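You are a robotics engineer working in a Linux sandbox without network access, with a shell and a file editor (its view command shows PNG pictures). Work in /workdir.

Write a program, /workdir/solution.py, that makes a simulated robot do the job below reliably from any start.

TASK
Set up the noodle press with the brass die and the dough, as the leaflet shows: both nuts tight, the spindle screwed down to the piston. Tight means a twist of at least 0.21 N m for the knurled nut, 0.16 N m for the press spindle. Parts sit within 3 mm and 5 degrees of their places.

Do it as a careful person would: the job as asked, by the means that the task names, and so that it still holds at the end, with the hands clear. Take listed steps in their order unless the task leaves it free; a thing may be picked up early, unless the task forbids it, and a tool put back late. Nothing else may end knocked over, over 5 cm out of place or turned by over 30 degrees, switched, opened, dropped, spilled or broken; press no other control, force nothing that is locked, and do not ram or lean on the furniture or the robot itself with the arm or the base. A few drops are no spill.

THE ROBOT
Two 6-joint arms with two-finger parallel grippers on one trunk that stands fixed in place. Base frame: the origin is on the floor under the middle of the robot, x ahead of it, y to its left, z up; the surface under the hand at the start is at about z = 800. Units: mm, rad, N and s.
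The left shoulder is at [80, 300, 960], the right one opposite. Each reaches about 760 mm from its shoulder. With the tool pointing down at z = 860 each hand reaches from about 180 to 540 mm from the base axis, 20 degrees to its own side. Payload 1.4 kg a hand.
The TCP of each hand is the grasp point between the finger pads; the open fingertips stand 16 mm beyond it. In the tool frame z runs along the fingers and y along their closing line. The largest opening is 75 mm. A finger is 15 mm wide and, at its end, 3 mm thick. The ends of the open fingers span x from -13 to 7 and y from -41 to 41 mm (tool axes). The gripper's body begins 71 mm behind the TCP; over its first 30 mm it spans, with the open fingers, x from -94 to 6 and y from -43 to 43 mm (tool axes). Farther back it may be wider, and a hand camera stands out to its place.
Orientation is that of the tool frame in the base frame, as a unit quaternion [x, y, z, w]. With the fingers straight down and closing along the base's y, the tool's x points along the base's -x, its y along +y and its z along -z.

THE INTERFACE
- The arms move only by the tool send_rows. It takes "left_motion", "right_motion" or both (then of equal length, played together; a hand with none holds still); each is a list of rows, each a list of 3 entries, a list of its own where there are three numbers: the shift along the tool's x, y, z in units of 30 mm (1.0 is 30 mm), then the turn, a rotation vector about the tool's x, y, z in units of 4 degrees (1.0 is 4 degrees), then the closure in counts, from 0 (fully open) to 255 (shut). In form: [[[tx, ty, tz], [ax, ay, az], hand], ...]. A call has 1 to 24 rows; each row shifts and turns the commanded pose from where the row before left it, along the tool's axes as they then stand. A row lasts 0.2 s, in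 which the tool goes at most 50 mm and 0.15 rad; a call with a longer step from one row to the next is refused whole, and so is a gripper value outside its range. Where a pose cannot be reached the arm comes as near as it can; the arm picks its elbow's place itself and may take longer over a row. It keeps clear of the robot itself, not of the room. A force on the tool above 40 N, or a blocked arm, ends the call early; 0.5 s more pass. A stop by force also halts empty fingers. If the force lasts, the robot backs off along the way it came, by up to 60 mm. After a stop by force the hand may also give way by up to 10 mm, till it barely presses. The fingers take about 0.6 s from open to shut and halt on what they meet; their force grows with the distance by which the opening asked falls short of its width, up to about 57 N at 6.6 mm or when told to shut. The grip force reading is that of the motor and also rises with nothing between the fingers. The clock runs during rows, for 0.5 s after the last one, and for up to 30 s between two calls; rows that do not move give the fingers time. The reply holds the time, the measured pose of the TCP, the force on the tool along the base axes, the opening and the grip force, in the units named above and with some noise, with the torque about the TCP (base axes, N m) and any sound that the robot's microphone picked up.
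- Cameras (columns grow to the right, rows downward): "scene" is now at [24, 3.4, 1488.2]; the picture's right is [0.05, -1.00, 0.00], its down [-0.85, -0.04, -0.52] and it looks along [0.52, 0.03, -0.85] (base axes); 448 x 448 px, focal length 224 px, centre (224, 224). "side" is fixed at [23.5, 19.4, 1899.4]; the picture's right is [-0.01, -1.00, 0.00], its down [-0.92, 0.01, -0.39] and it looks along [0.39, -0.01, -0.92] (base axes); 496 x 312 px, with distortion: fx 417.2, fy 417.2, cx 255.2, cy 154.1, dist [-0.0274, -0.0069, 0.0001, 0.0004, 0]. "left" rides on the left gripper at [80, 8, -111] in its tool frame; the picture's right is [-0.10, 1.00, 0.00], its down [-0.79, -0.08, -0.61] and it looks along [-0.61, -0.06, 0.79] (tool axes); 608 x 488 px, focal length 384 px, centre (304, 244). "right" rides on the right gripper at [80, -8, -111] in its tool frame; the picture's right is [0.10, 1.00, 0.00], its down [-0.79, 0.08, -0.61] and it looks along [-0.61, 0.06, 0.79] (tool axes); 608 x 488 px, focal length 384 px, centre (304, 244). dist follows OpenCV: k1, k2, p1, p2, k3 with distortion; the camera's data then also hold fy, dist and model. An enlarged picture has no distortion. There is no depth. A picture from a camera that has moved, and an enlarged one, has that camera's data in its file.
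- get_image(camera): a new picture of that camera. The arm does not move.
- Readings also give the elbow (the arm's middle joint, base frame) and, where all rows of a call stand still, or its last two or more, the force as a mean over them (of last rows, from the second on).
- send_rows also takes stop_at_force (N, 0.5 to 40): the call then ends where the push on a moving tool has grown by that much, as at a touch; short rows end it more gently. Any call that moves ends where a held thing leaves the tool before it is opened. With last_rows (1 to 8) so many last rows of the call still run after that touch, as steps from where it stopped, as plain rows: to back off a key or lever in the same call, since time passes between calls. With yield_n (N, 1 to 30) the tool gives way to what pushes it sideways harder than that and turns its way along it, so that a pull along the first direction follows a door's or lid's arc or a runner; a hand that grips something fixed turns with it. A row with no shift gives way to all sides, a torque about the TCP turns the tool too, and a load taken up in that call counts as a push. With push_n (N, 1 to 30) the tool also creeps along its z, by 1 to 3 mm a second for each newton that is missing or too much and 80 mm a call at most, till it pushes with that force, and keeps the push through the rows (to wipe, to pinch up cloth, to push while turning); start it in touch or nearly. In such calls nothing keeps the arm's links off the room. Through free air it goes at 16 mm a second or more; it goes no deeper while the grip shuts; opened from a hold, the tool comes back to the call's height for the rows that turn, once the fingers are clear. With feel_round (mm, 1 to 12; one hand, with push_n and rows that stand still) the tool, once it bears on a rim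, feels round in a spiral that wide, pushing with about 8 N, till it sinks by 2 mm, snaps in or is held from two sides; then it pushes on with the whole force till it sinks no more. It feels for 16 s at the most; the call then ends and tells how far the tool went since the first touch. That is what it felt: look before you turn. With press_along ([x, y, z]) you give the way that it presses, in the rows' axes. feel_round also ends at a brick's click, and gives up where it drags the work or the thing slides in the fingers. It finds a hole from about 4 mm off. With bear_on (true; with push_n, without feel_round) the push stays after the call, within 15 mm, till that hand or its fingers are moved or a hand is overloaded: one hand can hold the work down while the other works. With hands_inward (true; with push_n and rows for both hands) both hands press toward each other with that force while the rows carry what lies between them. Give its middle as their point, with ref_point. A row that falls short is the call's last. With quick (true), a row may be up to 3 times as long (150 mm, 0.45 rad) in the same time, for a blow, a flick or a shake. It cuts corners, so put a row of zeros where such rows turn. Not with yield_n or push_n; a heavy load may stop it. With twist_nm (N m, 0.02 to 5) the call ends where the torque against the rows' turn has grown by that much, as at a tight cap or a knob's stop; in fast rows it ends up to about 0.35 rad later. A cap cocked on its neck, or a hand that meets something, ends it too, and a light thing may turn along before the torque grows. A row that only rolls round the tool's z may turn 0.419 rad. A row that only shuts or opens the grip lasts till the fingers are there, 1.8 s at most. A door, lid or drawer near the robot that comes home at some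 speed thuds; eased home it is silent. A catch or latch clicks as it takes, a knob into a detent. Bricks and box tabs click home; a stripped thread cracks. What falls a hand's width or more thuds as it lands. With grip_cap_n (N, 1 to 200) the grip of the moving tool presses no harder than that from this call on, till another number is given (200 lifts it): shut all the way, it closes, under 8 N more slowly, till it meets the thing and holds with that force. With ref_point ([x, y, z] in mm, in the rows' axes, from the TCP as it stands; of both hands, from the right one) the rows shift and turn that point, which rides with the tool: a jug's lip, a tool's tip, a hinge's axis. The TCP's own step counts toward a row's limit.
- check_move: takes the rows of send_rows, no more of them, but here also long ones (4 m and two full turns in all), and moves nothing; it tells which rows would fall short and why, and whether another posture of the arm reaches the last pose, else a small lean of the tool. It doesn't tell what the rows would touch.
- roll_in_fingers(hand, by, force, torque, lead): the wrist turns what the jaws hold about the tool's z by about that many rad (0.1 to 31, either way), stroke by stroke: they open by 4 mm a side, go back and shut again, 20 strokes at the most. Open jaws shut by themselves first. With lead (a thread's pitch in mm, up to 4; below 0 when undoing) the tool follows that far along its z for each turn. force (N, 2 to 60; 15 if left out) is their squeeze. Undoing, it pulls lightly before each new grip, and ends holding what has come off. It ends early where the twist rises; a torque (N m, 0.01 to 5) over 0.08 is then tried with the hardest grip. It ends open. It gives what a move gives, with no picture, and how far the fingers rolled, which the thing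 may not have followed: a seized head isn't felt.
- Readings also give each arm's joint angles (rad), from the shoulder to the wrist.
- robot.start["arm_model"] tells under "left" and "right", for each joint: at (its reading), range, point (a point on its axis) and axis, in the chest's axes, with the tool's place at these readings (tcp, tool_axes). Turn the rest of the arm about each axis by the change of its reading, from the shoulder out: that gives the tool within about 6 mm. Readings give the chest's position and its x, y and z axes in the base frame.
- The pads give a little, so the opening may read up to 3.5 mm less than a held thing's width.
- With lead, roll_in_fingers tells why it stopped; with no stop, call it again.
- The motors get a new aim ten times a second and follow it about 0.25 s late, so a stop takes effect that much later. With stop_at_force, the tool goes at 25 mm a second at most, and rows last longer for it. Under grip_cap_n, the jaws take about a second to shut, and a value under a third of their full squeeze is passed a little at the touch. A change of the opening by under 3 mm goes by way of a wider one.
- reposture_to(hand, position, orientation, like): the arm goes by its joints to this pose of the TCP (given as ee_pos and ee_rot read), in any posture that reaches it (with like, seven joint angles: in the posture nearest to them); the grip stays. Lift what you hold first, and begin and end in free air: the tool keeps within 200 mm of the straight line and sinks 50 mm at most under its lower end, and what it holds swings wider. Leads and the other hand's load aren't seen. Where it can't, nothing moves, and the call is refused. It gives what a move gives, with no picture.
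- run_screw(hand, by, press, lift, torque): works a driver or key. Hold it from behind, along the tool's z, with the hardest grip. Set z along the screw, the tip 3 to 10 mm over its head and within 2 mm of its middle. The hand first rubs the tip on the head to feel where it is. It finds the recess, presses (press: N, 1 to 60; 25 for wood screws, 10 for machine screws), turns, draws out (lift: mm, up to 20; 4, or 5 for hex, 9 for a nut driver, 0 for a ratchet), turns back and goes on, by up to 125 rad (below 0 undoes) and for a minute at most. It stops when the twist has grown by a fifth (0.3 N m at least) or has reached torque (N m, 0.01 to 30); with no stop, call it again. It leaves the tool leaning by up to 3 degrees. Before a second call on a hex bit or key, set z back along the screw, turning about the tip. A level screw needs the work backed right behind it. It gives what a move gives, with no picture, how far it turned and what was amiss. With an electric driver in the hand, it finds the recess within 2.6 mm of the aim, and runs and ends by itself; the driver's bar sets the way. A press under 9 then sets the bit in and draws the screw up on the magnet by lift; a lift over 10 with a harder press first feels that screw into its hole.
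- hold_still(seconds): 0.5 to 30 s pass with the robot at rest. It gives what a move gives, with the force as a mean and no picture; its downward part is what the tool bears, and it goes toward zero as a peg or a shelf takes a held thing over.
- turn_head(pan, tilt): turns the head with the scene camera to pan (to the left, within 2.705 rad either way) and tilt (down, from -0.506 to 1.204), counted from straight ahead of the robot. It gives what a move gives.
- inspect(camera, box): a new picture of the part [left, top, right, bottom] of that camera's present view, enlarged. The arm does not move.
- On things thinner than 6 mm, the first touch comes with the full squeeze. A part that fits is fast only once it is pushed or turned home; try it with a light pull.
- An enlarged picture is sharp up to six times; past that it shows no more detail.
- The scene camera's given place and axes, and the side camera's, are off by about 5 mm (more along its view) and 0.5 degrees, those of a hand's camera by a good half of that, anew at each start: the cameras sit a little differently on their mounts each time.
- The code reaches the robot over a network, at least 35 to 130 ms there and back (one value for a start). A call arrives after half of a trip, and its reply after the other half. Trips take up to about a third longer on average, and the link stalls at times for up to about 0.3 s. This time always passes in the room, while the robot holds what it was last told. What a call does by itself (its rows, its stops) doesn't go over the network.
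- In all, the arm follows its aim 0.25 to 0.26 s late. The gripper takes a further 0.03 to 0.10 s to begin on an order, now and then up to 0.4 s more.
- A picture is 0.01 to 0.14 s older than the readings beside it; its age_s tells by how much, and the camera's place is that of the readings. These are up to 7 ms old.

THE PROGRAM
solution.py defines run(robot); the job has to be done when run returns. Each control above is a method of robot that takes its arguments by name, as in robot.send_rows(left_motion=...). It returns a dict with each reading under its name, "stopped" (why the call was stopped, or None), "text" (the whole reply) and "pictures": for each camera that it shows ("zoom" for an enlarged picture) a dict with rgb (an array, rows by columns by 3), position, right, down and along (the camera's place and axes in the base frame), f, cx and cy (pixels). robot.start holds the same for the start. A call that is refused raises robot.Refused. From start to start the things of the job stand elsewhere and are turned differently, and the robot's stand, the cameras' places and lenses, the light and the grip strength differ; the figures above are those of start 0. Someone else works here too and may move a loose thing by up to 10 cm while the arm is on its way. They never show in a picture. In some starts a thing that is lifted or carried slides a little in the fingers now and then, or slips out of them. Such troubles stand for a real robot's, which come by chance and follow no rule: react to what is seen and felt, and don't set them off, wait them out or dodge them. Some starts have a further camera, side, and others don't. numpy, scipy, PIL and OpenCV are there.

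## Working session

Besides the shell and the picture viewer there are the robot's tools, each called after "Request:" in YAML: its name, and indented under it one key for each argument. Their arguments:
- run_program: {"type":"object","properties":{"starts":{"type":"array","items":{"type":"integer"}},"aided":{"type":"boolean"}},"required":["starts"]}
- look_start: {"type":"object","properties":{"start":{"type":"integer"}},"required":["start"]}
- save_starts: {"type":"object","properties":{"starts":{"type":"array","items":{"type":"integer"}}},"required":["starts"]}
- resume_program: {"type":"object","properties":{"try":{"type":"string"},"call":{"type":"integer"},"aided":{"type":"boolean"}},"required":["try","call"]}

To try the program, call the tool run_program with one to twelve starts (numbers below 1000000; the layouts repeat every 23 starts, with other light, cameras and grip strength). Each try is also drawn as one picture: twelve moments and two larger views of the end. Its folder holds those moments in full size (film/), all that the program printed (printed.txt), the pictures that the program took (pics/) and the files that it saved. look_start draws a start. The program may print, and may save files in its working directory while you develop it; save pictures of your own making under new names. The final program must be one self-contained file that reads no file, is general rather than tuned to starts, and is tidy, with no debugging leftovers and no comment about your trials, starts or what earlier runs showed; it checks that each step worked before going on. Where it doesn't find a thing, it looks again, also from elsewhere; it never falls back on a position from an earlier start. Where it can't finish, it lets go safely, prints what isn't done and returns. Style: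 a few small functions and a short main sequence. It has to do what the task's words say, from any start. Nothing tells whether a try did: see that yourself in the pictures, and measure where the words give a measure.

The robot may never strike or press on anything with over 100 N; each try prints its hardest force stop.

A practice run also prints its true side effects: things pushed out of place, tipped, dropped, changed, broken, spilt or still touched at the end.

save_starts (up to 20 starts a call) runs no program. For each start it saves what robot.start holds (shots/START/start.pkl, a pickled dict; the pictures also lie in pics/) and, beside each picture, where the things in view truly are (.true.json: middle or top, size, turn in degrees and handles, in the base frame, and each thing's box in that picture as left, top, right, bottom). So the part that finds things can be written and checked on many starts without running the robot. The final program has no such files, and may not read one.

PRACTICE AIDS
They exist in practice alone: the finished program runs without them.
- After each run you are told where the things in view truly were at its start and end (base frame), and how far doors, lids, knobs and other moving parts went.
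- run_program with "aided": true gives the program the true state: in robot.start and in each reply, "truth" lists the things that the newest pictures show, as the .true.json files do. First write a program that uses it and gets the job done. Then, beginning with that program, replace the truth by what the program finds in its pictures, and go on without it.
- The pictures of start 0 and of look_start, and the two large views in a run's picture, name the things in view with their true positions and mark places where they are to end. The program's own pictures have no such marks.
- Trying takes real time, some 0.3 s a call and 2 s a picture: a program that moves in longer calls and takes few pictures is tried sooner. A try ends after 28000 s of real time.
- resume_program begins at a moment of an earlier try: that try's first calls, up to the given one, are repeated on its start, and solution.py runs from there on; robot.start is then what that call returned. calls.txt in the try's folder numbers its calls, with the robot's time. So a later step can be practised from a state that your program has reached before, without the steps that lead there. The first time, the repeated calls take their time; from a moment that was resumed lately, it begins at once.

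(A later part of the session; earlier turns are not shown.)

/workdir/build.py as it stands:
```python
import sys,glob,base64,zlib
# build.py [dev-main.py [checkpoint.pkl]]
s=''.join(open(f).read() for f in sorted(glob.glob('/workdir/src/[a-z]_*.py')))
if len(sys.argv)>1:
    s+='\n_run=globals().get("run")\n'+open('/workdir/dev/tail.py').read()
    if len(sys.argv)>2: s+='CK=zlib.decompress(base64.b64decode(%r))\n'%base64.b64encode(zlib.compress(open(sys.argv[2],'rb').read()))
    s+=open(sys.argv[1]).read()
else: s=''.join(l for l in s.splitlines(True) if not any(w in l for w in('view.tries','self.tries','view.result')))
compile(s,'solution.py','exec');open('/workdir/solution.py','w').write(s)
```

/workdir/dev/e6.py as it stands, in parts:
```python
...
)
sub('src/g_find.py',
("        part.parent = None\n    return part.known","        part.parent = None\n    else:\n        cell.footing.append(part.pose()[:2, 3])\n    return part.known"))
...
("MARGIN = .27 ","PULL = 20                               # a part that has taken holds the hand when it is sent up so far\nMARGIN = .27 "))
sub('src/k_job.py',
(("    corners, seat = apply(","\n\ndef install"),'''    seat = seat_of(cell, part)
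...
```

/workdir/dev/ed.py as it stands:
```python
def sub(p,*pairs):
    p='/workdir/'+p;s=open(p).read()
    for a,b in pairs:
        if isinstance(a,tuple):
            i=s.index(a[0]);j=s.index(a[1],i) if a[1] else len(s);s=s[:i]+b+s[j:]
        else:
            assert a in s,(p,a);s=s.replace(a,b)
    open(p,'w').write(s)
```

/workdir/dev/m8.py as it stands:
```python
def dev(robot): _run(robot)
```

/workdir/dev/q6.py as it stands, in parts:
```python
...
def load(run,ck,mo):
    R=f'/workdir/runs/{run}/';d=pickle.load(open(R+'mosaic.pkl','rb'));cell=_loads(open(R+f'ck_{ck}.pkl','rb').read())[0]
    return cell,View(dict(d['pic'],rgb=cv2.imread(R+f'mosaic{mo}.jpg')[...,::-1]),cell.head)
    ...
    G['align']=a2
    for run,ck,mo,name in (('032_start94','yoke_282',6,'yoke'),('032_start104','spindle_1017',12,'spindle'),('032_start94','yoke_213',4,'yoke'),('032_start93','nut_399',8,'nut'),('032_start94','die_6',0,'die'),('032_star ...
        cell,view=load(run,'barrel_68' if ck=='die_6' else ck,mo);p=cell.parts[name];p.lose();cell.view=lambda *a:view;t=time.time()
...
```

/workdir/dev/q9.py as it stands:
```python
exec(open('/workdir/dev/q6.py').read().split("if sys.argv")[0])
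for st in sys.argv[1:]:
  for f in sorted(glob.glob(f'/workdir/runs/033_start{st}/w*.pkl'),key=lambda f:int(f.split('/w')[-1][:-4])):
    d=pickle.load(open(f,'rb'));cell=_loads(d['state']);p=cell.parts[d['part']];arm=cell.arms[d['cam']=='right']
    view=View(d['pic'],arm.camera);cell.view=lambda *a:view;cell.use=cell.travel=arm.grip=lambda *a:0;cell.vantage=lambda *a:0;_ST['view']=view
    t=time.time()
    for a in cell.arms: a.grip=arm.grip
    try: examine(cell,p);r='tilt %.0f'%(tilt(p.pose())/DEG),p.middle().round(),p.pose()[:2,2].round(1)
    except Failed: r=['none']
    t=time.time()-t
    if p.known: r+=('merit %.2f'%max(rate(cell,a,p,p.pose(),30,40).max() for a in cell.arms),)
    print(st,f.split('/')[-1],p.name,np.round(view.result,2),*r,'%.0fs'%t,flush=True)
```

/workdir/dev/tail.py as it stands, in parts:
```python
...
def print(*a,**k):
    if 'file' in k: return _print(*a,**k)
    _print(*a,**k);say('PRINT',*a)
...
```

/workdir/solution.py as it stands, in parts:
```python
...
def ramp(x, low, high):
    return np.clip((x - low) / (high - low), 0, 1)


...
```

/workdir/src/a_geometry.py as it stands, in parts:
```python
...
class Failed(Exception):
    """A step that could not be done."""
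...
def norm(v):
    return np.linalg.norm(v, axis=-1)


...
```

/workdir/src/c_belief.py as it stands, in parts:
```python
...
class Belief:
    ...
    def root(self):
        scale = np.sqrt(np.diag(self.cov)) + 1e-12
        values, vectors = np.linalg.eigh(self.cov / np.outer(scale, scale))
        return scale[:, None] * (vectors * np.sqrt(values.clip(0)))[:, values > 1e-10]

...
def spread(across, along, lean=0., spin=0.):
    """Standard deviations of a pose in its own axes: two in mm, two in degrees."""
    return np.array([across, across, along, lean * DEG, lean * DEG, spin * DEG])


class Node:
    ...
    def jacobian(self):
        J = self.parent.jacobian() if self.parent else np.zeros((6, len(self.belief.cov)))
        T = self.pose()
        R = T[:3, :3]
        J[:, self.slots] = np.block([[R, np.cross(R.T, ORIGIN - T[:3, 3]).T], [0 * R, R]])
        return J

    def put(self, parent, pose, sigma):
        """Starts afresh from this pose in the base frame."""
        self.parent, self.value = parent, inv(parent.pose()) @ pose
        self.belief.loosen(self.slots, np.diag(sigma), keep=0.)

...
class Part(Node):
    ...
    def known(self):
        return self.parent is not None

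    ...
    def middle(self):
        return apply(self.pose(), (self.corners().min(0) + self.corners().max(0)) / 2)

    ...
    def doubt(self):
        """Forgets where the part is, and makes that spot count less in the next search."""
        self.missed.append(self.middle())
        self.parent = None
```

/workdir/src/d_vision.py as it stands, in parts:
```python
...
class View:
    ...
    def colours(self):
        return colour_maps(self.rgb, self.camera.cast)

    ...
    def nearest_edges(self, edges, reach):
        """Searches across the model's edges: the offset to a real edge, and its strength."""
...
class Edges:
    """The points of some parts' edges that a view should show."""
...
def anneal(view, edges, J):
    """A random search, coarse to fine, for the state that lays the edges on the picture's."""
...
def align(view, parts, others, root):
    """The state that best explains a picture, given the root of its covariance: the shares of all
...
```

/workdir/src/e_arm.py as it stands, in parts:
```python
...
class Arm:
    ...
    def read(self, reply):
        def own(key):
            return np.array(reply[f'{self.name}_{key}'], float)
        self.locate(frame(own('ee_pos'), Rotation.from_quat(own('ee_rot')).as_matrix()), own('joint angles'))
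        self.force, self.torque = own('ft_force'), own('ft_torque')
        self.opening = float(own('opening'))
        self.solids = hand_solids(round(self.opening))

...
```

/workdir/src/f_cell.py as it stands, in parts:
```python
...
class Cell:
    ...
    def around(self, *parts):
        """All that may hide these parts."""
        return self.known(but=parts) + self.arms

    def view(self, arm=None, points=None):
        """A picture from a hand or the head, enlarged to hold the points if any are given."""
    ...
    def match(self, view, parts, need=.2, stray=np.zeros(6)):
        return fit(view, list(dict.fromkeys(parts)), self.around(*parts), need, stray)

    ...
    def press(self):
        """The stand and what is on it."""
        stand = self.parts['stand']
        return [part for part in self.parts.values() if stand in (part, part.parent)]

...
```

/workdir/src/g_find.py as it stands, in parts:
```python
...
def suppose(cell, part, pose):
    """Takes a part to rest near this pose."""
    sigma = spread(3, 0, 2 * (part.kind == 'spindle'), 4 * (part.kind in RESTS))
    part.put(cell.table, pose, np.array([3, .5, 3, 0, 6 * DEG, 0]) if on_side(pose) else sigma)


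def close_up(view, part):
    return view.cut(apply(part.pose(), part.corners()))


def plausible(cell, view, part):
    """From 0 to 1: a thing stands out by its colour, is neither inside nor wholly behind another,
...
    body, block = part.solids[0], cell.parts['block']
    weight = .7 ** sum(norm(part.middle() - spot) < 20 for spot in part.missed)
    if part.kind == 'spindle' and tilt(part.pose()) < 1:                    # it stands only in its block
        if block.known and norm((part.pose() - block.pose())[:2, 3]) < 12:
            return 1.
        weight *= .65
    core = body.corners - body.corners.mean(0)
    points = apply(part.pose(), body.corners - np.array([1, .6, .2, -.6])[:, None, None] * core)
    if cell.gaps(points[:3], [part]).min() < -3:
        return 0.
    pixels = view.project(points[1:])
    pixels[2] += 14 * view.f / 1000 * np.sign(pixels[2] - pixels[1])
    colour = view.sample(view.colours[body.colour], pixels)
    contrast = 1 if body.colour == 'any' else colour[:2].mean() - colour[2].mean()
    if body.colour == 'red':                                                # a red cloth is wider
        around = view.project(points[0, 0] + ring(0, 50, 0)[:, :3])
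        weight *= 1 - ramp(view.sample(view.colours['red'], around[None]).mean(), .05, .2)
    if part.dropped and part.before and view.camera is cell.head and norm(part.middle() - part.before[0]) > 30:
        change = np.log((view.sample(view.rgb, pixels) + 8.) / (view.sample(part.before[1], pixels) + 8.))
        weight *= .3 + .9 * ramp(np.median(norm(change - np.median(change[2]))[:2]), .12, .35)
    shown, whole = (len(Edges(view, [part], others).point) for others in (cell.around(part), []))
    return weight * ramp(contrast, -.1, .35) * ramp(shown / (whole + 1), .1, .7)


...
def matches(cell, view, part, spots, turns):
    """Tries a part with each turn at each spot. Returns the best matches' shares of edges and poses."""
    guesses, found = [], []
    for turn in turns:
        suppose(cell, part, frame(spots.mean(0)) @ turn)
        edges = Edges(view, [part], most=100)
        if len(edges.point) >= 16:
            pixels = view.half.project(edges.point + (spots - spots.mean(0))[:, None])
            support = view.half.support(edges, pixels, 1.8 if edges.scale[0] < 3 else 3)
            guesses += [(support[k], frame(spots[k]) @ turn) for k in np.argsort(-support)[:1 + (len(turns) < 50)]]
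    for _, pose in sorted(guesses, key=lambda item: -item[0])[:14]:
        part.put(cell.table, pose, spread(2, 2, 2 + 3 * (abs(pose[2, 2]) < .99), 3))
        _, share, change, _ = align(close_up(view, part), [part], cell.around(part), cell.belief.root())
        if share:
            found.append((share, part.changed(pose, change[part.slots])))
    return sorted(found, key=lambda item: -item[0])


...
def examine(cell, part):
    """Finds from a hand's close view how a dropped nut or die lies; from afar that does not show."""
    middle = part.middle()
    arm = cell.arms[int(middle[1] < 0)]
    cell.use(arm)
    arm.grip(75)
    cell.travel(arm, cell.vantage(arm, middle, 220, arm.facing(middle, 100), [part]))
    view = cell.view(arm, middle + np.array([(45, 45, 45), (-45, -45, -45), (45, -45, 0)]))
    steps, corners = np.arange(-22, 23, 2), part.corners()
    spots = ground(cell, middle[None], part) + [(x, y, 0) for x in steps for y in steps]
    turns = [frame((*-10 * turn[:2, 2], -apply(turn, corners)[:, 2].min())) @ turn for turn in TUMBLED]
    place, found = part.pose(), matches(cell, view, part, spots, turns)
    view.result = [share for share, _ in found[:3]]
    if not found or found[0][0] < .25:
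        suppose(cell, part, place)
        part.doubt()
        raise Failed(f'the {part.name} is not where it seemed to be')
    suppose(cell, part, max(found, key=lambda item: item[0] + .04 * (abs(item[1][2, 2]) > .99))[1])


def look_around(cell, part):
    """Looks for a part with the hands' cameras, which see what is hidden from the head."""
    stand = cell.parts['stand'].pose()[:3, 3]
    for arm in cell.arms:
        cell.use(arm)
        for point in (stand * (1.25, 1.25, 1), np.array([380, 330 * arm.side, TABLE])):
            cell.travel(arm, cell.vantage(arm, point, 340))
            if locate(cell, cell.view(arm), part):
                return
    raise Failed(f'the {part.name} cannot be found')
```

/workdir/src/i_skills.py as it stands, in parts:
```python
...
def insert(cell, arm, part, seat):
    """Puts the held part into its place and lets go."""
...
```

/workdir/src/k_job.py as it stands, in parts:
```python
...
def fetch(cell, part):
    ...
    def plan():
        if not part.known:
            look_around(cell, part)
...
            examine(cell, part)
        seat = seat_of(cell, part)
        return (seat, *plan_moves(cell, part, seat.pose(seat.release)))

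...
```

```bash
cd /workdir; sed -i "1a G['_dumps']=lambda o:b''" dev/q9.py; export OMP_NUM_THREADS=1 OPENBLAS_NUM_THREADS=1; (python3 dev/q9.py 93 96 > /tmp/o1 2>&1 &); python3 dev/q9.py 99 106; sleep 5; cat /tmp/o1
```

```text
99 w84.pkl nut [0.58 0.37 0.33] tilt 90 [486. 104. 815.] [-0.3 -1. ] merit 0.77 1s
99 w125.pkl nut [0.41 0.36 0.35] tilt 1 [427. -20. 809.] [ 0. -0.] merit 1.00 1s
99 w167.pkl nut [0.57 0.36 0.33] tilt 91 [252. 351. 815.] [ 0.9 -0.5] merit 0.71 1s
99 w195.pkl nut [0.41 0.39 0.39] tilt 149 [692. 159. 815.] [-0.5  0. ] merit 0.00 1s
99 w216.pkl nut [0.17 0.16 0.16] none 1s
99 w236.pkl nut [0.43 0.33 0.28] tilt 148 [ 683. -107.  814.] [-0.5  0. ] merit 0.00 1s
106 w75.pkl nut [0.36 0.32 0.29] tilt 89 [ 658. -143.  815.] [ 1. -0.] merit 0.00 1s
106 w94.pkl nut [0.38 0.31 0.31] tilt 90 [ 658. -143.  815.] [1. 0.] merit 0.00 1s
106 w113.pkl nut [0.38 0.26 0.23] tilt 15 [ 651. -145.  812.] [-0.2  0.1] merit 0.11 1s
106 w133.pkl nut [0.34 0.34 0.34] tilt 89 [ 658. -145.  815.] [1. 0.] merit 0.00 1s
106 w196.pkl die [0.46 0.27 0.26] tilt 1 [ 526. -112.  810.] [0. 0.] merit 1.00 2s
106 w232.pkl die [0.45 0.27 0.26] tilt 1 [477. -74. 810.] [-0. -0.] merit 1.00 2s
106 w268.pkl die [0.43 0.27 0.24] tilt 0 [475. -67. 810.] [-0. -0.] merit 1.00 2s
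106 w309.pkl die [0.44 0.27 0.26] tilt 0 [474. -67. 811.] [0. 0.] merit 1.00 2s
106 w356.pkl die [0.58 0.57 0.51] tilt 34 [383. 245. 821.] [-0.2  0.5] merit 0.07 2s
106 w385.pkl die [0.6  0.52 0.41] tilt 34 [387. 245. 821.] [-0.2  0.5] merit 0.10 2s
106 w409.pkl die [0.74 0.33 0.28] tilt 34 [379. 246. 823.] [-0.2  0.5] merit 0.07 2s
106 w443.pkl die [0.07 0.06 0.05] none 2s
93 w106.pkl nut [0.42 0.34 0.34] tilt 88 [ 749. -386.  814.] [-0.4 -0.9] merit 0.00 1s
93 w125.pkl nut [0.45 0.27 0.22] tilt 91 [204. 213. 814.] [-0.2  1. ] merit 0.00 1s
93 w144.pkl nut [0.56 0.26 0.26] tilt 180 [408. 157. 824.] [-0.  0.] merit 0.88 1s
93 w182.pkl nut [0.45 0.39 0.38] tilt 1 [394. -34. 808.] [ 0. -0.] merit 1.00 1s
93 w211.pkl nut [0.57 0.49 0.4 ] tilt 1 [ 363. -112.  808.] [0. 0.] merit 1.00 1s
93 w251.pkl nut [0.32 0.3  0.29] tilt 92 [ 688. -345.  814.] [-0.  1.] merit 0.00 1s
93 w270.pkl nut [0.4  0.36 0.34] tilt 34 [ 717. -352.  812.] [0.6 0. ] merit 0.00 1s
93 w289.pkl nut [0.55 0.35 0.31] tilt 89 [ 702. -343.  814.] [-0.2 -1. ] merit 0.00 1s
93 w309.pkl nut [0.39 0.37 0.29] tilt 92 [ 702. -344.  813.] [-0.2 -1. ] merit 0.00 1s
93 w387.pkl die [0.51 0.28 0.25] tilt 1 [ 462. -301.  811.] [0. 0.] merit 1.00 2s
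93 w426.pkl die [0.48 0.28 0.23] tilt 1 [ 582. -319.  811.] [-0.  0.] merit 1.00 2s
96 w79.pkl nut [0.44 0.39 0.36] tilt 92 [486. 152. 815.] [ 0. -1.] merit 0.82 1s
96 w105.pkl nut [0.39 0.36 0.27] tilt 33 [468. 180. 813.] [ 0.2 -0.5] merit 0.14 1s
96 w137.pkl nut [0.5  0.44 0.43] tilt 16 [ 757. -552.  812.] [ 0.3 -0.1] merit 0.00 1s
96 w156.pkl nut [0.53 0.5  0.26] tilt 35 [471. 180. 813.] [ 0.2 -0.5] merit 0.14 1s
96 w216.pkl die [0.36 0.28 0.27] tilt 1 [428. 272. 813.] [-0. -0.] merit 0.97 2s
96 w239.pkl die [0.36 0.29 0.28] tilt 1 [428. 272. 813.] [-0. -0.] merit 0.93 2s
96 w280.pkl die [0.54 0.32 0.29] tilt 1 [354. 125. 814.] [-0. -0.] merit 1.00 3s
```

```bash
cd /workdir; python3 - <<'EOF'
import sys; sys.path.insert(0,'/workdir/dev')
from ed import sub
sub('src/g_find.py',(("    place, found = part.pose(), matches","def look_around"),'''    place, best = part.pose(), (.25, None)
    for share, pose in matches(cell, view, part, spots, turns):
        suppose(cell, part, pose)
        share *= plausible(cell, view, part) * (1.1 if abs(pose[2, 2]) > .99 else 1)
        best = max(best, (share, pose), key=lambda item: item[0])
    view.result = best[0]
    suppose(cell, part, place if best[1] is None else best[1])
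    if best[1] is None:
        part.doubt()
        raise Failed(f'the {part.name} is not where it seemed to be')


'''))
EOF
python3 build.py dev/m8.py; sed -i 's/    t=time.time()$/    t=time.time();p.missed=[]/' dev/q9.py; export OMP_NUM_THREADS=1 OPENBLAS_NUM_THREADS=1; (python3 dev/q9.py 93 96 > /tmp/o1 2>&1 &); python3 dev/q9.py 99 106 | cut -c1-60 | paste - -; sleep 5; cat /tmp/o1 | cut -c1-60 | paste - -; sed -i 's/))\[1:2\]:/)):/' dev/q6.py; python3 dev/q6.py press | tr -s ' ' | cut -c1-100 | paste - -
```

```text
99 w84.pkl nut 0.58 tilt 90 [486. 104. 815.] [-0.3 -1. ] mer	99 w125.pkl nut 0.34 tilt 1 [427. -20. 809.] [ 0. -0.] merit
99 w167.pkl nut 0.57 tilt 91 [252. 351. 815.] [ 0.9 -0.5] me	99 w195.pkl nut 0.39 tilt 32 [710. 141. 812.] [ 0.5 -0.1] me
99 w216.pkl nut 0.25 none 2s	99 w236.pkl nut 0.31 tilt 148 [ 683. -107.  814.] [-0.5  0. 
106 w75.pkl nut 0.25 none 1s	106 w94.pkl nut 0.25 none 1s
106 w113.pkl nut 0.38 tilt 15 [ 651. -145.  812.] [-0.2  0.1	106 w133.pkl nut 0.25 none 2s
106 w196.pkl die 0.5 tilt 1 [ 526. -112.  810.] [0. 0.] meri	106 w232.pkl die 0.5 tilt 1 [477. -74. 810.] [-0. -0.] merit
106 w268.pkl die 0.47 tilt 0 [475. -67. 810.] [-0. -0.] meri	106 w309.pkl die 0.49 tilt 0 [474. -67. 811.] [0. 0.] merit 
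106 w356.pkl die 0.58 tilt 34 [383. 245. 821.] [-0.2  0.5] m	106 w385.pkl die 0.6 tilt 34 [387. 245. 821.] [-0.2  0.5] me
106 w409.pkl die 0.74 tilt 34 [379. 246. 823.] [-0.2  0.5] m	106 w443.pkl die 0.25 none 2s
93 w106.pkl nut 0.42 tilt 88 [ 749. -386.  814.] [-0.4 -0.9]	93 w125.pkl nut 0.25 none 1s
93 w144.pkl nut 0.61 tilt 180 [408. 157. 824.] [-0.  0.] mer	93 w182.pkl nut 0.37 tilt 3 [391. -35. 810.] [ 0. -0.] merit
93 w211.pkl nut 0.45 tilt 1 [ 363. -112.  808.] [0. 0.] meri	93 w251.pkl nut 0.25 none 1s
93 w270.pkl nut 0.25 none 2s	93 w289.pkl nut 0.25 none 1s
93 w309.pkl nut 0.25 none 1s	93 w387.pkl die 0.56 tilt 1 [ 462. -301.  811.] [0. 0.] meri
93 w426.pkl die 0.52 tilt 1 [ 582. -319.  811.] [-0.  0.] me	96 w79.pkl nut 0.39 tilt 34 [473. 179. 813.] [ 0.2 -0.5] mer
96 w105.pkl nut 0.39 tilt 33 [468. 180. 813.] [ 0.2 -0.5] me	96 w137.pkl nut 0.4 tilt 16 [ 757. -552.  812.] [ 0.3 -0.1] 
96 w156.pkl nut 0.53 tilt 35 [471. 180. 813.] [ 0.2 -0.5] me	96 w216.pkl die 0.4 tilt 1 [428. 272. 813.] [-0. -0.] merit 
96 w239.pkl die 0.39 tilt 1 [428. 272. 813.] [-0. -0.] merit	96 w280.pkl die 0.59 tilt 1 [354. 125. 814.] [-0. -0.] merit
 0.21 0.2 0.47 0.59 0.59 0.59 0.6 0.6 0.59 0.59 0.24 0.44 0.59 0.58 0.26 0.6 0.25	 032_start94 yoke_282 yoke True [-15.5 14.1 172.4] -54 5
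 0.06 0.06 0.5 0.39 0.37 0.39 0.39 0.51 0.31 0.41 0.47 0.57 0.59 0.33 0.31 0.31 0.35	 032_start104 spindle_1017 spindle True [ 4.5 -1.4 173.2] 86 5
 0.2 0.2 0.59 0.19 0.2 0.23 0.2 0.19 0.22 0.2 0.23 0.2 0.22 0.2 0.22 0.2 0.2	 032_start94 yoke_213 yoke False [ 266.1 -16.8 -800.9] 95 5
 0.07 0.07 0.57 0.17 0.17	 032_start93 nut_399 nut False [ 8.3 0. -780.3] 90 4
 0.73 0.18	 032_start94 die_6 die False [ -0.1 0.2 -722.2] -170 0
 0.2 0.2 0.55 0.4	 032_start94 barrel_68 die True [ 1.3 1.9 78.4] -70 2
 0.21 0.22 0.65 0.25	 032_start94 barrel_68 barrel False [ 299.2 127.3 -800.4] 0 2
 0.2 0.2 0.6 0.76	 032_start94 dough_124 barrel True [ 1.5 0.9 88.3] -70 2
 0.2 0.2 0.61 0.25	 032_start94 dough_124 dough False [ 509.9 280.7 -800.8] 0 3
 0.2 0.2 0.62 0.56	 032_start94 piston_164 dough True [ 6.7 -0.4 90.4] -70 3
 0.2 0.2 0.62 0.05	 032_start94 piston_164 piston False [ 508.4 198.4 -801. ] 0 2
 0.2 0.2 0.59 0.35	 032_start94 yoke_213 piston True [ 2.6 0.8 136.3] -70 2
 0.13 0.14 0.61 0.0 0.0 0.0 0.0 0.0 0.0 0.0 0.0 0.0 0.0 0.0 0.0 0.0 0.0	 032_start104 spindle_769 spindle False [ 603. -199.7 -788.1] 99 4
 0.13 0.14 0.61 0.0 0.0	 032_start104 spindle_769 second nut False [ 68.4 -0.3 -618.2] -79 4
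```

```bash
cd /workdir; python3 - <<'EOF'
import sys; sys.path.insert(0,'/workdir/dev')
from ed import sub
sub('src/g_find.py',("part.put(cell.table, pose, spread(2, 2, 2 + 3","part.put(view.camera, pose, spread(2, 2, 2 + 3"),
("    pixels[2] += 14 * view.f / 1000 * np.sign(pixels[2] - pixels[1])\n","""    distance = min(norm(part.middle() - view.camera.pose()[:3, 3]), 700)
    pixels[2] += 10 * view.f / distance * np.sign(pixels[2] - pixels[1])
"""))
EOF
python3 build.py dev/m8.py; export OMP_NUM_THREADS=1 OPENBLAS_NUM_THREADS=1; (python3 dev/q9.py 93 96 > /tmp/o1 2>&1 &); python3 dev/q9.py 99 106 | grep nut | cut -c1-50 | paste - - -; sleep 5; cat /tmp/o1 | grep nut| cut -c1-50 | paste - - -;  python3 dev/q6.py press | tr -s ' ' | cut -c1-60 | paste - -
```

```text
99 w84.pkl nut 0.59 tilt 90 [486. 104. 815.] [-0.3	99 w125.pkl nut 0.45 tilt 1 [427. -19. 809.] [ 0. 	99 w167.pkl nut 0.57 tilt 91 [253. 350. 815.] [ 0.
99 w195.pkl nut 0.61 tilt 32 [696. 158. 811.] [ 0.	99 w216.pkl nut 0.25 none 1s	99 w236.pkl nut 0.46 tilt 148 [ 683. -107.  813.] 
106 w75.pkl nut 0.25 tilt 89 [ 658. -143.  815.] [	106 w94.pkl nut 0.28 tilt 21 [ 652. -144.  812.] [	106 w113.pkl nut 0.39 tilt 15 [ 651. -144.  812.] 
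106 w133.pkl nut 0.29 tilt 94 [ 658. -145.  814.] 		
93 w106.pkl nut 0.43 tilt 88 [ 747. -385.  810.] [	93 w125.pkl nut 0.25 none 1s	93 w144.pkl nut 0.63 tilt 180 [408. 157. 824.] [-0
93 w182.pkl nut 0.5 tilt 1 [394. -34. 808.] [ 0. -	93 w211.pkl nut 0.63 tilt 1 [ 363. -112.  808.] [0	93 w251.pkl nut 0.25 none 1s
93 w270.pkl nut 0.25 none 1s	93 w289.pkl nut 0.25 none 1s	93 w309.pkl nut 0.25 none 1s
96 w79.pkl nut 0.38 tilt 34 [473. 179. 814.] [ 0.2	96 w105.pkl nut 0.38 tilt 33 [469. 179. 813.] [ 0.	96 w137.pkl nut 0.5 tilt 17 [ 757. -552.  811.] [ 
96 w156.pkl nut 0.53 tilt 35 [471. 180. 814.] [ 0.		
 0.21 0.2 0.47 0.59 0.6 0.59 0.6 0.6 0.59 0.59 0.26 0.27 0.5	 032_start94 yoke_282 yoke True [-15.8 14.1 172.3] -54 5
 0.06 0.06 0.5 0.35 0.38 0.39 0.37 0.36 0.37 0.51 0.47 0.45 	 032_start104 spindle_1017 spindle True [ 7.1 -2.1 178.5] 88
 0.2 0.2 0.59 0.21 0.22 0.22 0.2 0.2 0.23 0.19 0.22 0.21 0.2	 032_start94 yoke_213 yoke False [ 266.1 -16.8 -800.9] 95 5
 0.07 0.07 0.57 0.17 0.17	 032_start93 nut_399 nut False [ 8.3 0. -780.3] 90 4
 0.73 0.16	 032_start94 die_6 die False [ -0.1 0.2 -722.2] -170 0
 0.2 0.2 0.55 0.4	 032_start94 barrel_68 die True [ 0.5 1.2 78.8] -70 2
 0.21 0.22 0.65 0.23	 032_start94 barrel_68 barrel False [ 299.2 127.3 -800.4] 0 
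 0.2 0.2 0.6 0.76	 032_start94 dough_124 barrel True [ 0.6 0.8 88.1] -70 2
 0.2 0.2 0.61 0.28	 032_start94 dough_124 dough False [ 509.9 280.7 -800.8] 0 3
 0.2 0.2 0.62 0.58	 032_start94 piston_164 dough True [ 6.6 -0.5 90.3] -70 3
 0.2 0.2 0.62 0.05	 032_start94 piston_164 piston False [ 508.4 198.4 -801. ] 0
 0.2 0.2 0.59 0.37	 032_start94 yoke_213 piston True [ 2.5 0.6 136.4] -70 3
 0.13 0.14 0.61 0.0 0.0 0.0 0.0 0.0 0.0 0.0 0.0 0.0 0.0 0.0 	 032_start104 spindle_769 spindle False [ 603. -199.7 -788.1
 0.13 0.14 0.61 0.0 0.0	 032_start104 spindle_769 second nut False [ 68.4 -0.3 -618.
```

```bash
cd /workdir; cat > dev/q10.py <<'EOF'
exec(open('/workdir/dev/q6.py').read().split("if sys.argv")[0])
cell,view=load('032_start94','barrel_68',1);p=cell.parts['die'];cell.match(view,cell.press())
for v in (view,close_up(view,p)):
    for o in (cell.known(but=[p]),cell.around(p)):
        r=align(v,[p],o,cell.belief.root());print(r[:2],len(v.tries[-1][1]),v.size)
print([a.pose()[:3,3] for a in cell.arms])
EOF
python3 dev/q10.py
```

```text
(np.float64(0.7986938920259461), np.float64(0.7986938920259461)) 122 [1792  896]
(np.float64(0.7986938920259461), np.float64(0.7986938920259461)) 122 [1792  896]
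(np.float64(0.33305786957394473), np.float64(0.33305786957394473)) 122 [109 106]
(np.float64(0.33305786957394473), np.float64(0.33305786957394473)) 122 [109 106]
[array([ 282.16,  254.37, 1087.31]), array([ 282.62, -265.6 , 1105.48])]
```

```bash
cd /workdir; cat >> dev/q10.py <<'EOF'
c=close_up(view,p);e=Edges(view,[p],cell.around(p));e2=Edges(c,[p],cell.around(p));d=(e.pixel-e2.pixel);print(d.mean(0),d.std(0))
a=view.nearest_edges(e,3);b=c.nearest_edges(e2,3);print(a[0].mean(),a[1].mean(),b[0].mean(),b[1].mean())
for v in (view,c): align(v,[p],cell.around(p),cell.belief.root());print(norm(v.tries[-1][2]),norm(anneal(v,Edges(v,[p],cell.around(p)),Edges(v,[p],cell.around(p)).jacobian(v)@cell.belief.root())))
x,y=d.mean(0).round().astype(int);print(abs(view.colours['brass'][y:y+106,x:x+109]-c.colours['brass']).mean(),view.colours['brass'][y:y+106,x:x+109].mean(),cell.head.cast)
EOF
python3 dev/q10.py | tail -5
```

```text
[874. 306.] [0. 0.]
0.119282321141819 0.99997082381952 0.0888082639211178 1.0
0.1188383157618918 0.43346572197903377
0.2543134113354966 0.4377150984307835
0.11678873 0.3543027 [ 0.13  0.   -0.13]
```

```bash
cd /workdir; python3 - <<'EOF'
import sys; sys.path.insert(0,'/workdir/dev')
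from ed import sub
sub('src/g_find.py',("ramp(np.median(norm(change - np.median(change[2]))[:2]), .12, .35)","ramp(np.quantile(norm(change - np.median(change[2]))[:2], .65), .12, .35)"))
sub('src/k_job.py',("""        if not part.known:
            look_around""","""        if part.parent is cell.table and len(part.missed) % 4 == 3:     # it may be hidden from the head
            part.doubt()
        if not part.known:
            look_around"""))
EOF
python3 build.py dev/m8.py; timeout 400 python3 dev/sim.py 11 10 >/dev/null; grep -E "PRINT|Trace|Error|DONE" /tmp/simrun/log.txt | cut -c1-80; cat build.py; python3 build.py; awk 'length>118{print FILENAME": "FNR": "length}' solution.py; python3 -m pyflakes solution.py 2>&1 | head; python3 - <<'EOF'
import re,ast
s=open('/workdir/solution.py').read();t=ast.parse(s)
names={n.name for n in ast.walk(t) if isinstance(n,(ast.FunctionDef,ast.ClassDef))}|{n.id for n in ast.walk(t) if isinstance(n,ast.Name) and isinstance(n.ctx,ast.Store)}|{n.attr for n in ast.walk(t) if isinstance(n,ast.Attribute) and isinstance(n.ctx,ast.Store)}
print([n for n in names if len(re.findall(r'\b'+n+r'\b',s))<2])
print(sorted([(n.end_lineno-n.lineno+1,n.name) for n in ast.walk(t) if isinstance(n,ast.FunctionDef)])[-8:],len(s.split('\n')))
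EOF
sed -n '/^def plausible/,/^def look_around/p' solution.py; sed -n '/^def fetch/,$p' solution.py
```

```text
   42 #58 DONE die [ 0.  0. 79.] tilt 0.0
   70 #104 DONE barrel [ 0.  0. 88.] tilt 0.0
   92 #142 DONE dough [ 0.  0. 88.] tilt 0.0
  119 #187 DONE piston [  0.   0. 136.] tilt 0.0
  148 #231 DONE yoke [  0.    0.  174.3] tilt 0.0
  191 #293 PRINT the nut is tight: the twist read 1.00 N m
  193 #294 DONE nut [ -0.    0.  178.6] tilt 0.0
  243 #359 PRINT the second nut is tight: the twist read 1.00 N m
  245 #360 DONE second nut [  0.    0.  178.9] tilt 0.0
  352 #486 PRINT the spindle is tight: the twist read 1.00 N m
  354 #487 DONE spindle [  0.    0.  170.7] tilt 0.0
import sys,glob,base64,zlib
# build.py [dev-main.py [checkpoint.pkl]]
s=''.join(open(f).read() for f in sorted(glob.glob('/workdir/src/[a-z]_*.py')))
if len(sys.argv)>1:
    s+='\n_run=globals().get("run")\n'+open('/workdir/dev/tail.py').read()
    if len(sys.argv)>2: s+='CK=zlib.decompress(base64.b64decode(%r))\n'%base64.b64encode(zlib.compress(open(sys.argv[2],'rb').read()))
    s+=open(sys.argv[1]).read()
else: s=''.join(l for l in s.splitlines(True) if not any(w in l for w in('view.tries','self.tries','view.result')))
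compile(s,'solution.py','exec');open('/workdir/solution.py','w').write(s)
python3.13: No module named pyflakes
[]
[(25, 'take'), (26, 'plausible'), (27, 'candidates'), (27, 'fetch'), (29, 'fit_thread'), (30, 'align'), (32, '__init__'), (48, 'tighten')] 1962
def plausible(cell, view, part):
    """From 0 to 1: a thing stands out by its colour, is neither inside nor wholly behind another,
    and was not missed there; where it has fallen, the picture has changed."""
    body, block = part.solids[0], cell.parts['block']
    weight = .7 ** sum(norm(part.middle() - spot) < 20 for spot in part.missed)
    if part.kind == 'spindle' and tilt(part.pose()) < 1:                    # it stands only in its block
        if block.known and norm((part.pose() - block.pose())[:2, 3]) < 12:
            return 1.
        weight *= .65
    core = body.corners - body.corners.mean(0)
    points = apply(part.pose(), body.corners - np.array([1, .6, .2, -.6])[:, None, None] * core)
    if cell.gaps(points[:3], [part]).min() < -3:
        return 0.
    pixels = view.project(points[1:])
    distance = min(norm(part.middle() - view.camera.pose()[:3, 3]), 700)
    pixels[2] += 10 * view.f / distance * np.sign(pixels[2] - pixels[1])
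    colour = view.sample(view.colours[body.colour], pixels)
    contrast = 1 if body.colour == 'any' else colour[:2].mean() - colour[2].mean()
    if body.colour == 'red':                                                # a red cloth is wider
        around = view.project(points[0, 0] + ring(0, 50, 0)[:, :3])
        weight *= 1 - ramp(view.sample(view.colours['red'], around[None]).mean(), .05, .2)
    if part.dropped and part.before and view.camera is cell.head and norm(part.middle() - part.before[0]) > 30:
        change = np.log((view.sample(view.rgb, pixels) + 8.) / (view.sample(part.before[1], pixels) + 8.))
        weight *= .3 + .9 * ramp(np.quantile(norm(change - np.median(change[2]))[:2], .65), .12, .35)
    shown, whole = (len(Edges(view, [part], others).point) for others in (cell.around(part), []))
    return weight * ramp(contrast, -.1, .35) * ramp(shown / (whole + 1), .1, .7)


def search(cell, view, part, rests):
    """Looks for a part all over the table. Returns the best match's share of edges and its pose."""
    best, tried, others = (0., frame()), [], cell.around(part)
    coarse = view if view.f < 700 or (part.dropped and part.kind == 'nut') else view.half
    for pose in candidates(cell, coarse, part, rests)[:600]:
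        if len(tried) == 30 or (len(tried) > 2 + 8 * part.dropped and best[0] > .5):
            break
        axis = apply(pose, [0 * UP, 40 * UP])
        if all(norm(axis - other).max() > 12 for other in tried):
            suppose(cell, part, pose)
            if plausible(cell, view, part) > .3:
                tried.append(axis)
                part.loosen(spread(3, 0) * (not on_side(pose)))
                _, share, change, _ = align(close_up(view, part), [part], others, cell.belief.root())
                if share > best[0]:
                    part.value = part.changed(part.value, change[part.slots])
                    best = max(best, (share * plausible(cell, view, part), part.pose()), key=lambda item: item[0])
    return best


def locate(cell, view, part):
    """Finds a part in a view: where it was, else upright anywhere, else toppled."""
    before = part.value
    if part.known:
        part.loosen(spread(.5, 0, 0, .3) * (not on_side(part.pose())))
        if cell.match(close_up(view, part), [part], max(FOUND, .7 * min(part.share, .75))):
            return True
    share, pose = search(cell, view, part, RESTS.get(part.kind, [frame()]))
    if part.kind in TOPPLED and (part.dropped or (share < .5 and part.kind not in FLIPS)):
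        other = search(cell, view, part, TOPPLED[part.kind])
        if other[0] > share * (1 if part.dropped or share < FOUND else 1.4):
            share, pose = other
    if part.kind == 'stand' and before[:3, 0] @ pose[:3, 0] < 0:     # keep its ends apart
        pose = pose @ turned(np.pi)
    suppose(cell, part, pose)
    part.share = share
    if share < FOUND or not cell.match(close_up(view, part), [part]):
        part.parent = None
    elif not (part.dropped or part.missed):
        cell.footing += list(apply(part.pose(), part.corners()[::5] / 5)[:, :2])
    return part.known


def survey(cell):
    """With both arms aside, finds all that is on the table."""
    for arm in cell.arms:
        cell.park(arm)
    view = cell.mosaic()
    for name in SEARCH_ORDER:
        part = cell.parts[name]
        if part.parent in (None, cell.table) and part.kind not in cell.absent:
            if not locate(cell, cell.view() if name == 'leaflet' else view, part) and part.kind not in SEATS:
                cell.absent.add(part.kind)
            if part.known and not part.dropped:
                part.before = part.middle(), view.rgb
    cell.absent.discard('stand')
    if not cell.parts['stand'].known:
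        raise Failed('the stand cannot be found')


def matches(cell, view, part, spots, turns):
    """Tries a part with each turn at each spot. Returns the best matches' shares of edges and poses."""
    guesses, found = [], []
    for turn in turns:
        suppose(cell, part, frame(spots.mean(0)) @ turn)
        edges = Edges(view, [part], most=100)
        if len(edges.point) >= 16:
            pixels = view.half.project(edges.point + (spots - spots.mean(0))[:, None])
            support = view.half.support(edges, pixels, 1.8 if edges.scale[0] < 3 else 3)
            guesses += [(support[k], frame(spots[k]) @ turn) for k in np.argsort(-support)[:1 + (len(turns) < 50)]]
    for _, pose in sorted(guesses, key=lambda item: -item[0])[:14]:
        part.put(view.camera, pose, spread(2, 2, 2 + 3 * (abs(pose[2, 2]) < .99), 3))
        _, share, change, _ = align(close_up(view, part), [part], cell.around(part), cell.belief.root())
        if share:
            found.append((share, part.changed(pose, change[part.slots])))
    return sorted(found, key=lambda item: -item[0])


def search_press(cell, part):
    """Looks whether a dropped part shows better in or on its seat than anywhere on the table."""
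    stand, (touch, _, rest) = cell.parts['stand'], SEATS[part.kind]
    steps = range(-24, 25, 4) if part.kind == 'yoke' else [0]
    spots = apply(stand.pose(), [(x, y, z) for x in ((-POST, POST) if part.kind == 'nut' else steps) for y in steps
                                 for z in np.arange(rest, (touch if part.kind in THREADS else rest) + 1, 3)])
    for other in cell.press():
        spots = spots[(other.kind != part.kind) | (norm(spots - other.middle()) > 30)]
    view, parent, place = cell.view(None, np.r_[spots + 70, spots - 70]), part.parent, part.pose()
    cell.match(view, cell.press())
    least = max(part.share * part.known, FOUND * (1.4 if part.solids[0].colour == 'any' else 1))
    for share, pose in matches(cell, view, part, spots, RESTS.get(part.kind, [frame()])):
        if share > least:
            return part.put(stand, pose, spread(2, 1.5, 2, 2))
    suppose(cell, part, place)
    part.parent = parent


def examine(cell, part):
    """Finds from a hand's close view how a dropped nut or die lies; from afar that does not show."""
    middle = part.middle()
    arm = cell.arms[int(middle[1] < 0)]
    cell.use(arm)
    arm.grip(75)
    cell.travel(arm, cell.vantage(arm, middle, 220, arm.facing(middle, 100), [part]))
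    view = cell.view(arm, middle + np.array([(45, 45, 45), (-45, -45, -45), (45, -45, 0)]))
    steps, corners = np.arange(-22, 23, 2), part.corners()
    spots = ground(cell, middle[None], part) + [(x, y, 0) for x in steps for y in steps]
    turns = [frame((*-10 * turn[:2, 2], -apply(turn, corners)[:, 2].min())) @ turn for turn in TUMBLED]
    place, best = part.pose(), (.25, None)
    for share, pose in matches(cell, view, part, spots, turns):
        suppose(cell, part, pose)
        share *= plausible(cell, view, part) * (1.1 if abs(pose[2, 2]) > .99 else 1)
        best = max(best, (share, pose), key=lambda item: item[0])
    suppose(cell, part, place if best[1] is None else best[1])
    if best[1] is None:
        part.doubt()
        raise Failed(f'the {part.name} is not where it seemed to be')


def look_around(cell, part):
def fetch(cell, part):
    """Finds a part and picks it up so that it can go to its seat. Returns the arm and the seat."""
    def plan():
        if part.parent is cell.table and len(part.missed) % 4 == 3:     # it may be hidden from the head
            part.doubt()
        if not part.known:
            look_around(cell, part)
        if part.dropped and part.kind in DISCS and part.parent is cell.table:
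            examine(cell, part)
        seat = seat_of(cell, part)
        return (seat, *plan_moves(cell, part, seat.pose(seat.release)))

    seat, move, *more = plan()
    for _ in range(2):
        if move.merit <= .1 * (tilt(part.pose()) > 1):
            rescue(cell, part)
            survey(cell)
            seat, move, *more = plan()
    if more:
        take(cell, move.arm, part, move.hold)
        set_down(cell, move.arm, move.goal)
        seat, move, *more = plan()
    if more or not move.merit:
        raise Failed(f'the {part.name} lies awkwardly')
    seat.spot = inv(seat.stand.pose()) @ raised(move.goal, -seat.release)
    take(cell, move.arm, part, move.hold)
    return move.arm, seat


def in_place(cell, part):
    """Looks from both sides and from above whether a part is in its seat or on its thread."""
    if part.parent is not cell.parts['stand']:
        return False
    if part.kind == 'dough':            # let go deep in the barrel; the piston's level will bear it out
        return True
    for arm in cell.arms:
        cell.park(arm)
    seat = seat_of(cell, part)
    part.loosen(SLIDE / 2)
    if not any([cell.watch(arm, part, part.middle(), SLIDE) for arm in (None, *cell.arms)]):
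        part.lose()
        raise Failed(f'the {part.name} is not on the press')
    top = (seat.touch if part.kind in THREADS else seat.rest) + (6 if part.kind == 'piston' else 3)
    askew = part.kind == 'yoke' and abs(part.value[1, 0]) > .05
    return highest(part, seat) < top and norm(part.pose()[:2, 3] - seat.pose(0)[:2, 3]) < 3.5 and not askew


def install(cell, part):
    """Brings one part to its place, from wherever it is, and screws it tight if it has a thread."""
    survey(cell)
    if part.dropped and part.parent is not cell.parts['stand']:
        search_press(cell, part)
    if not in_place(cell, part):
        arm, seat = fetch(cell, part)
        (start_thread if part.kind in THREADS else insert)(cell, arm, part, seat)
        if part.kind not in THREADS and not in_place(cell, part):
            raise Failed(f'the {part.name} is not seated')
    if part.kind in THREADS:
        tighten(cell, part, seat_of(cell, part))


def clear_hands(cell):
    """Sets down what a hand holds, opens it and takes it aside."""
    for arm in cell.arms:
        if arm.held:
            arm.rise(25)
            put_aside(cell, arm)
        elif arm is cell.busy:
            arm.grip(min(arm.opening + 30, 75))
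            arm.rise(40)
        cell.park(arm)


def persist(cell, step):
    """Tries a step several times; tells whether it was done."""
    for _ in range(12):
        try:
            step()
            return True
        except (Failed, cell.robot.Refused) as trouble:
            print('trouble:', trouble)
            try:
                clear_hands(cell)
            except (Failed, cell.robot.Refused) as more:
                print('trouble:', more)
    return False


def run(robot):
    cell = Cell(robot)
    for arm in cell.arms:
        arm.resync()
        arm.glide(frame((400, 300 * arm.side, 1050), leaning(0, 25 * DEG)), 40)
    for done, name in enumerate(STEPS):
        if not persist(cell, lambda: install(cell, cell.parts[name])):
            print('not done:', ', '.join(STEPS[done:]))
            break
    persist(cell, lambda: clear_hands(cell))
```

```bash
cd /workdir && grep -n "FLIPS\|which_way_up" src/*.py; wc -l src/*.py; cat build.py
```

```text
src/g_find.py:117:    if part.kind in TOPPLED and (part.dropped or (share < .5 and part.kind not in FLIPS)):
  194 src/a_geometry.py
  112 src/b_parts.py
  103 src/c_belief.py
  297 src/d_vision.py
  275 src/e_arm.py
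  178 src/f_cell.py
  217 src/g_find.py
  130 src/h_plan.py
  218 src/i_skills.py
  122 src/j_screw.py
  120 src/k_job.py
 1966 total
import sys,glob,base64,zlib
# build.py [dev-main.py [checkpoint.pkl]]
s=''.join(open(f).read() for f in sorted(glob.glob('/workdir/src/[a-z]_*.py')))
if len(sys.argv)>1:
    s+='\n_run=globals().get("run")\n'+open('/workdir/dev/tail.py').read()
    if len(sys.argv)>2: s+='CK=zlib.decompress(base64.b64decode(%r))\n'%base64.b64encode(zlib.compress(open(sys.argv[2],'rb').read()))
    s+=open(sys.argv[1]).read()
else: s=''.join(l for l in s.splitlines(True) if not any(w in l for w in('view.tries','self.tries','view.result')))
compile(s,'solution.py','exec');open('/workdir/solution.py','w').write(s)
```

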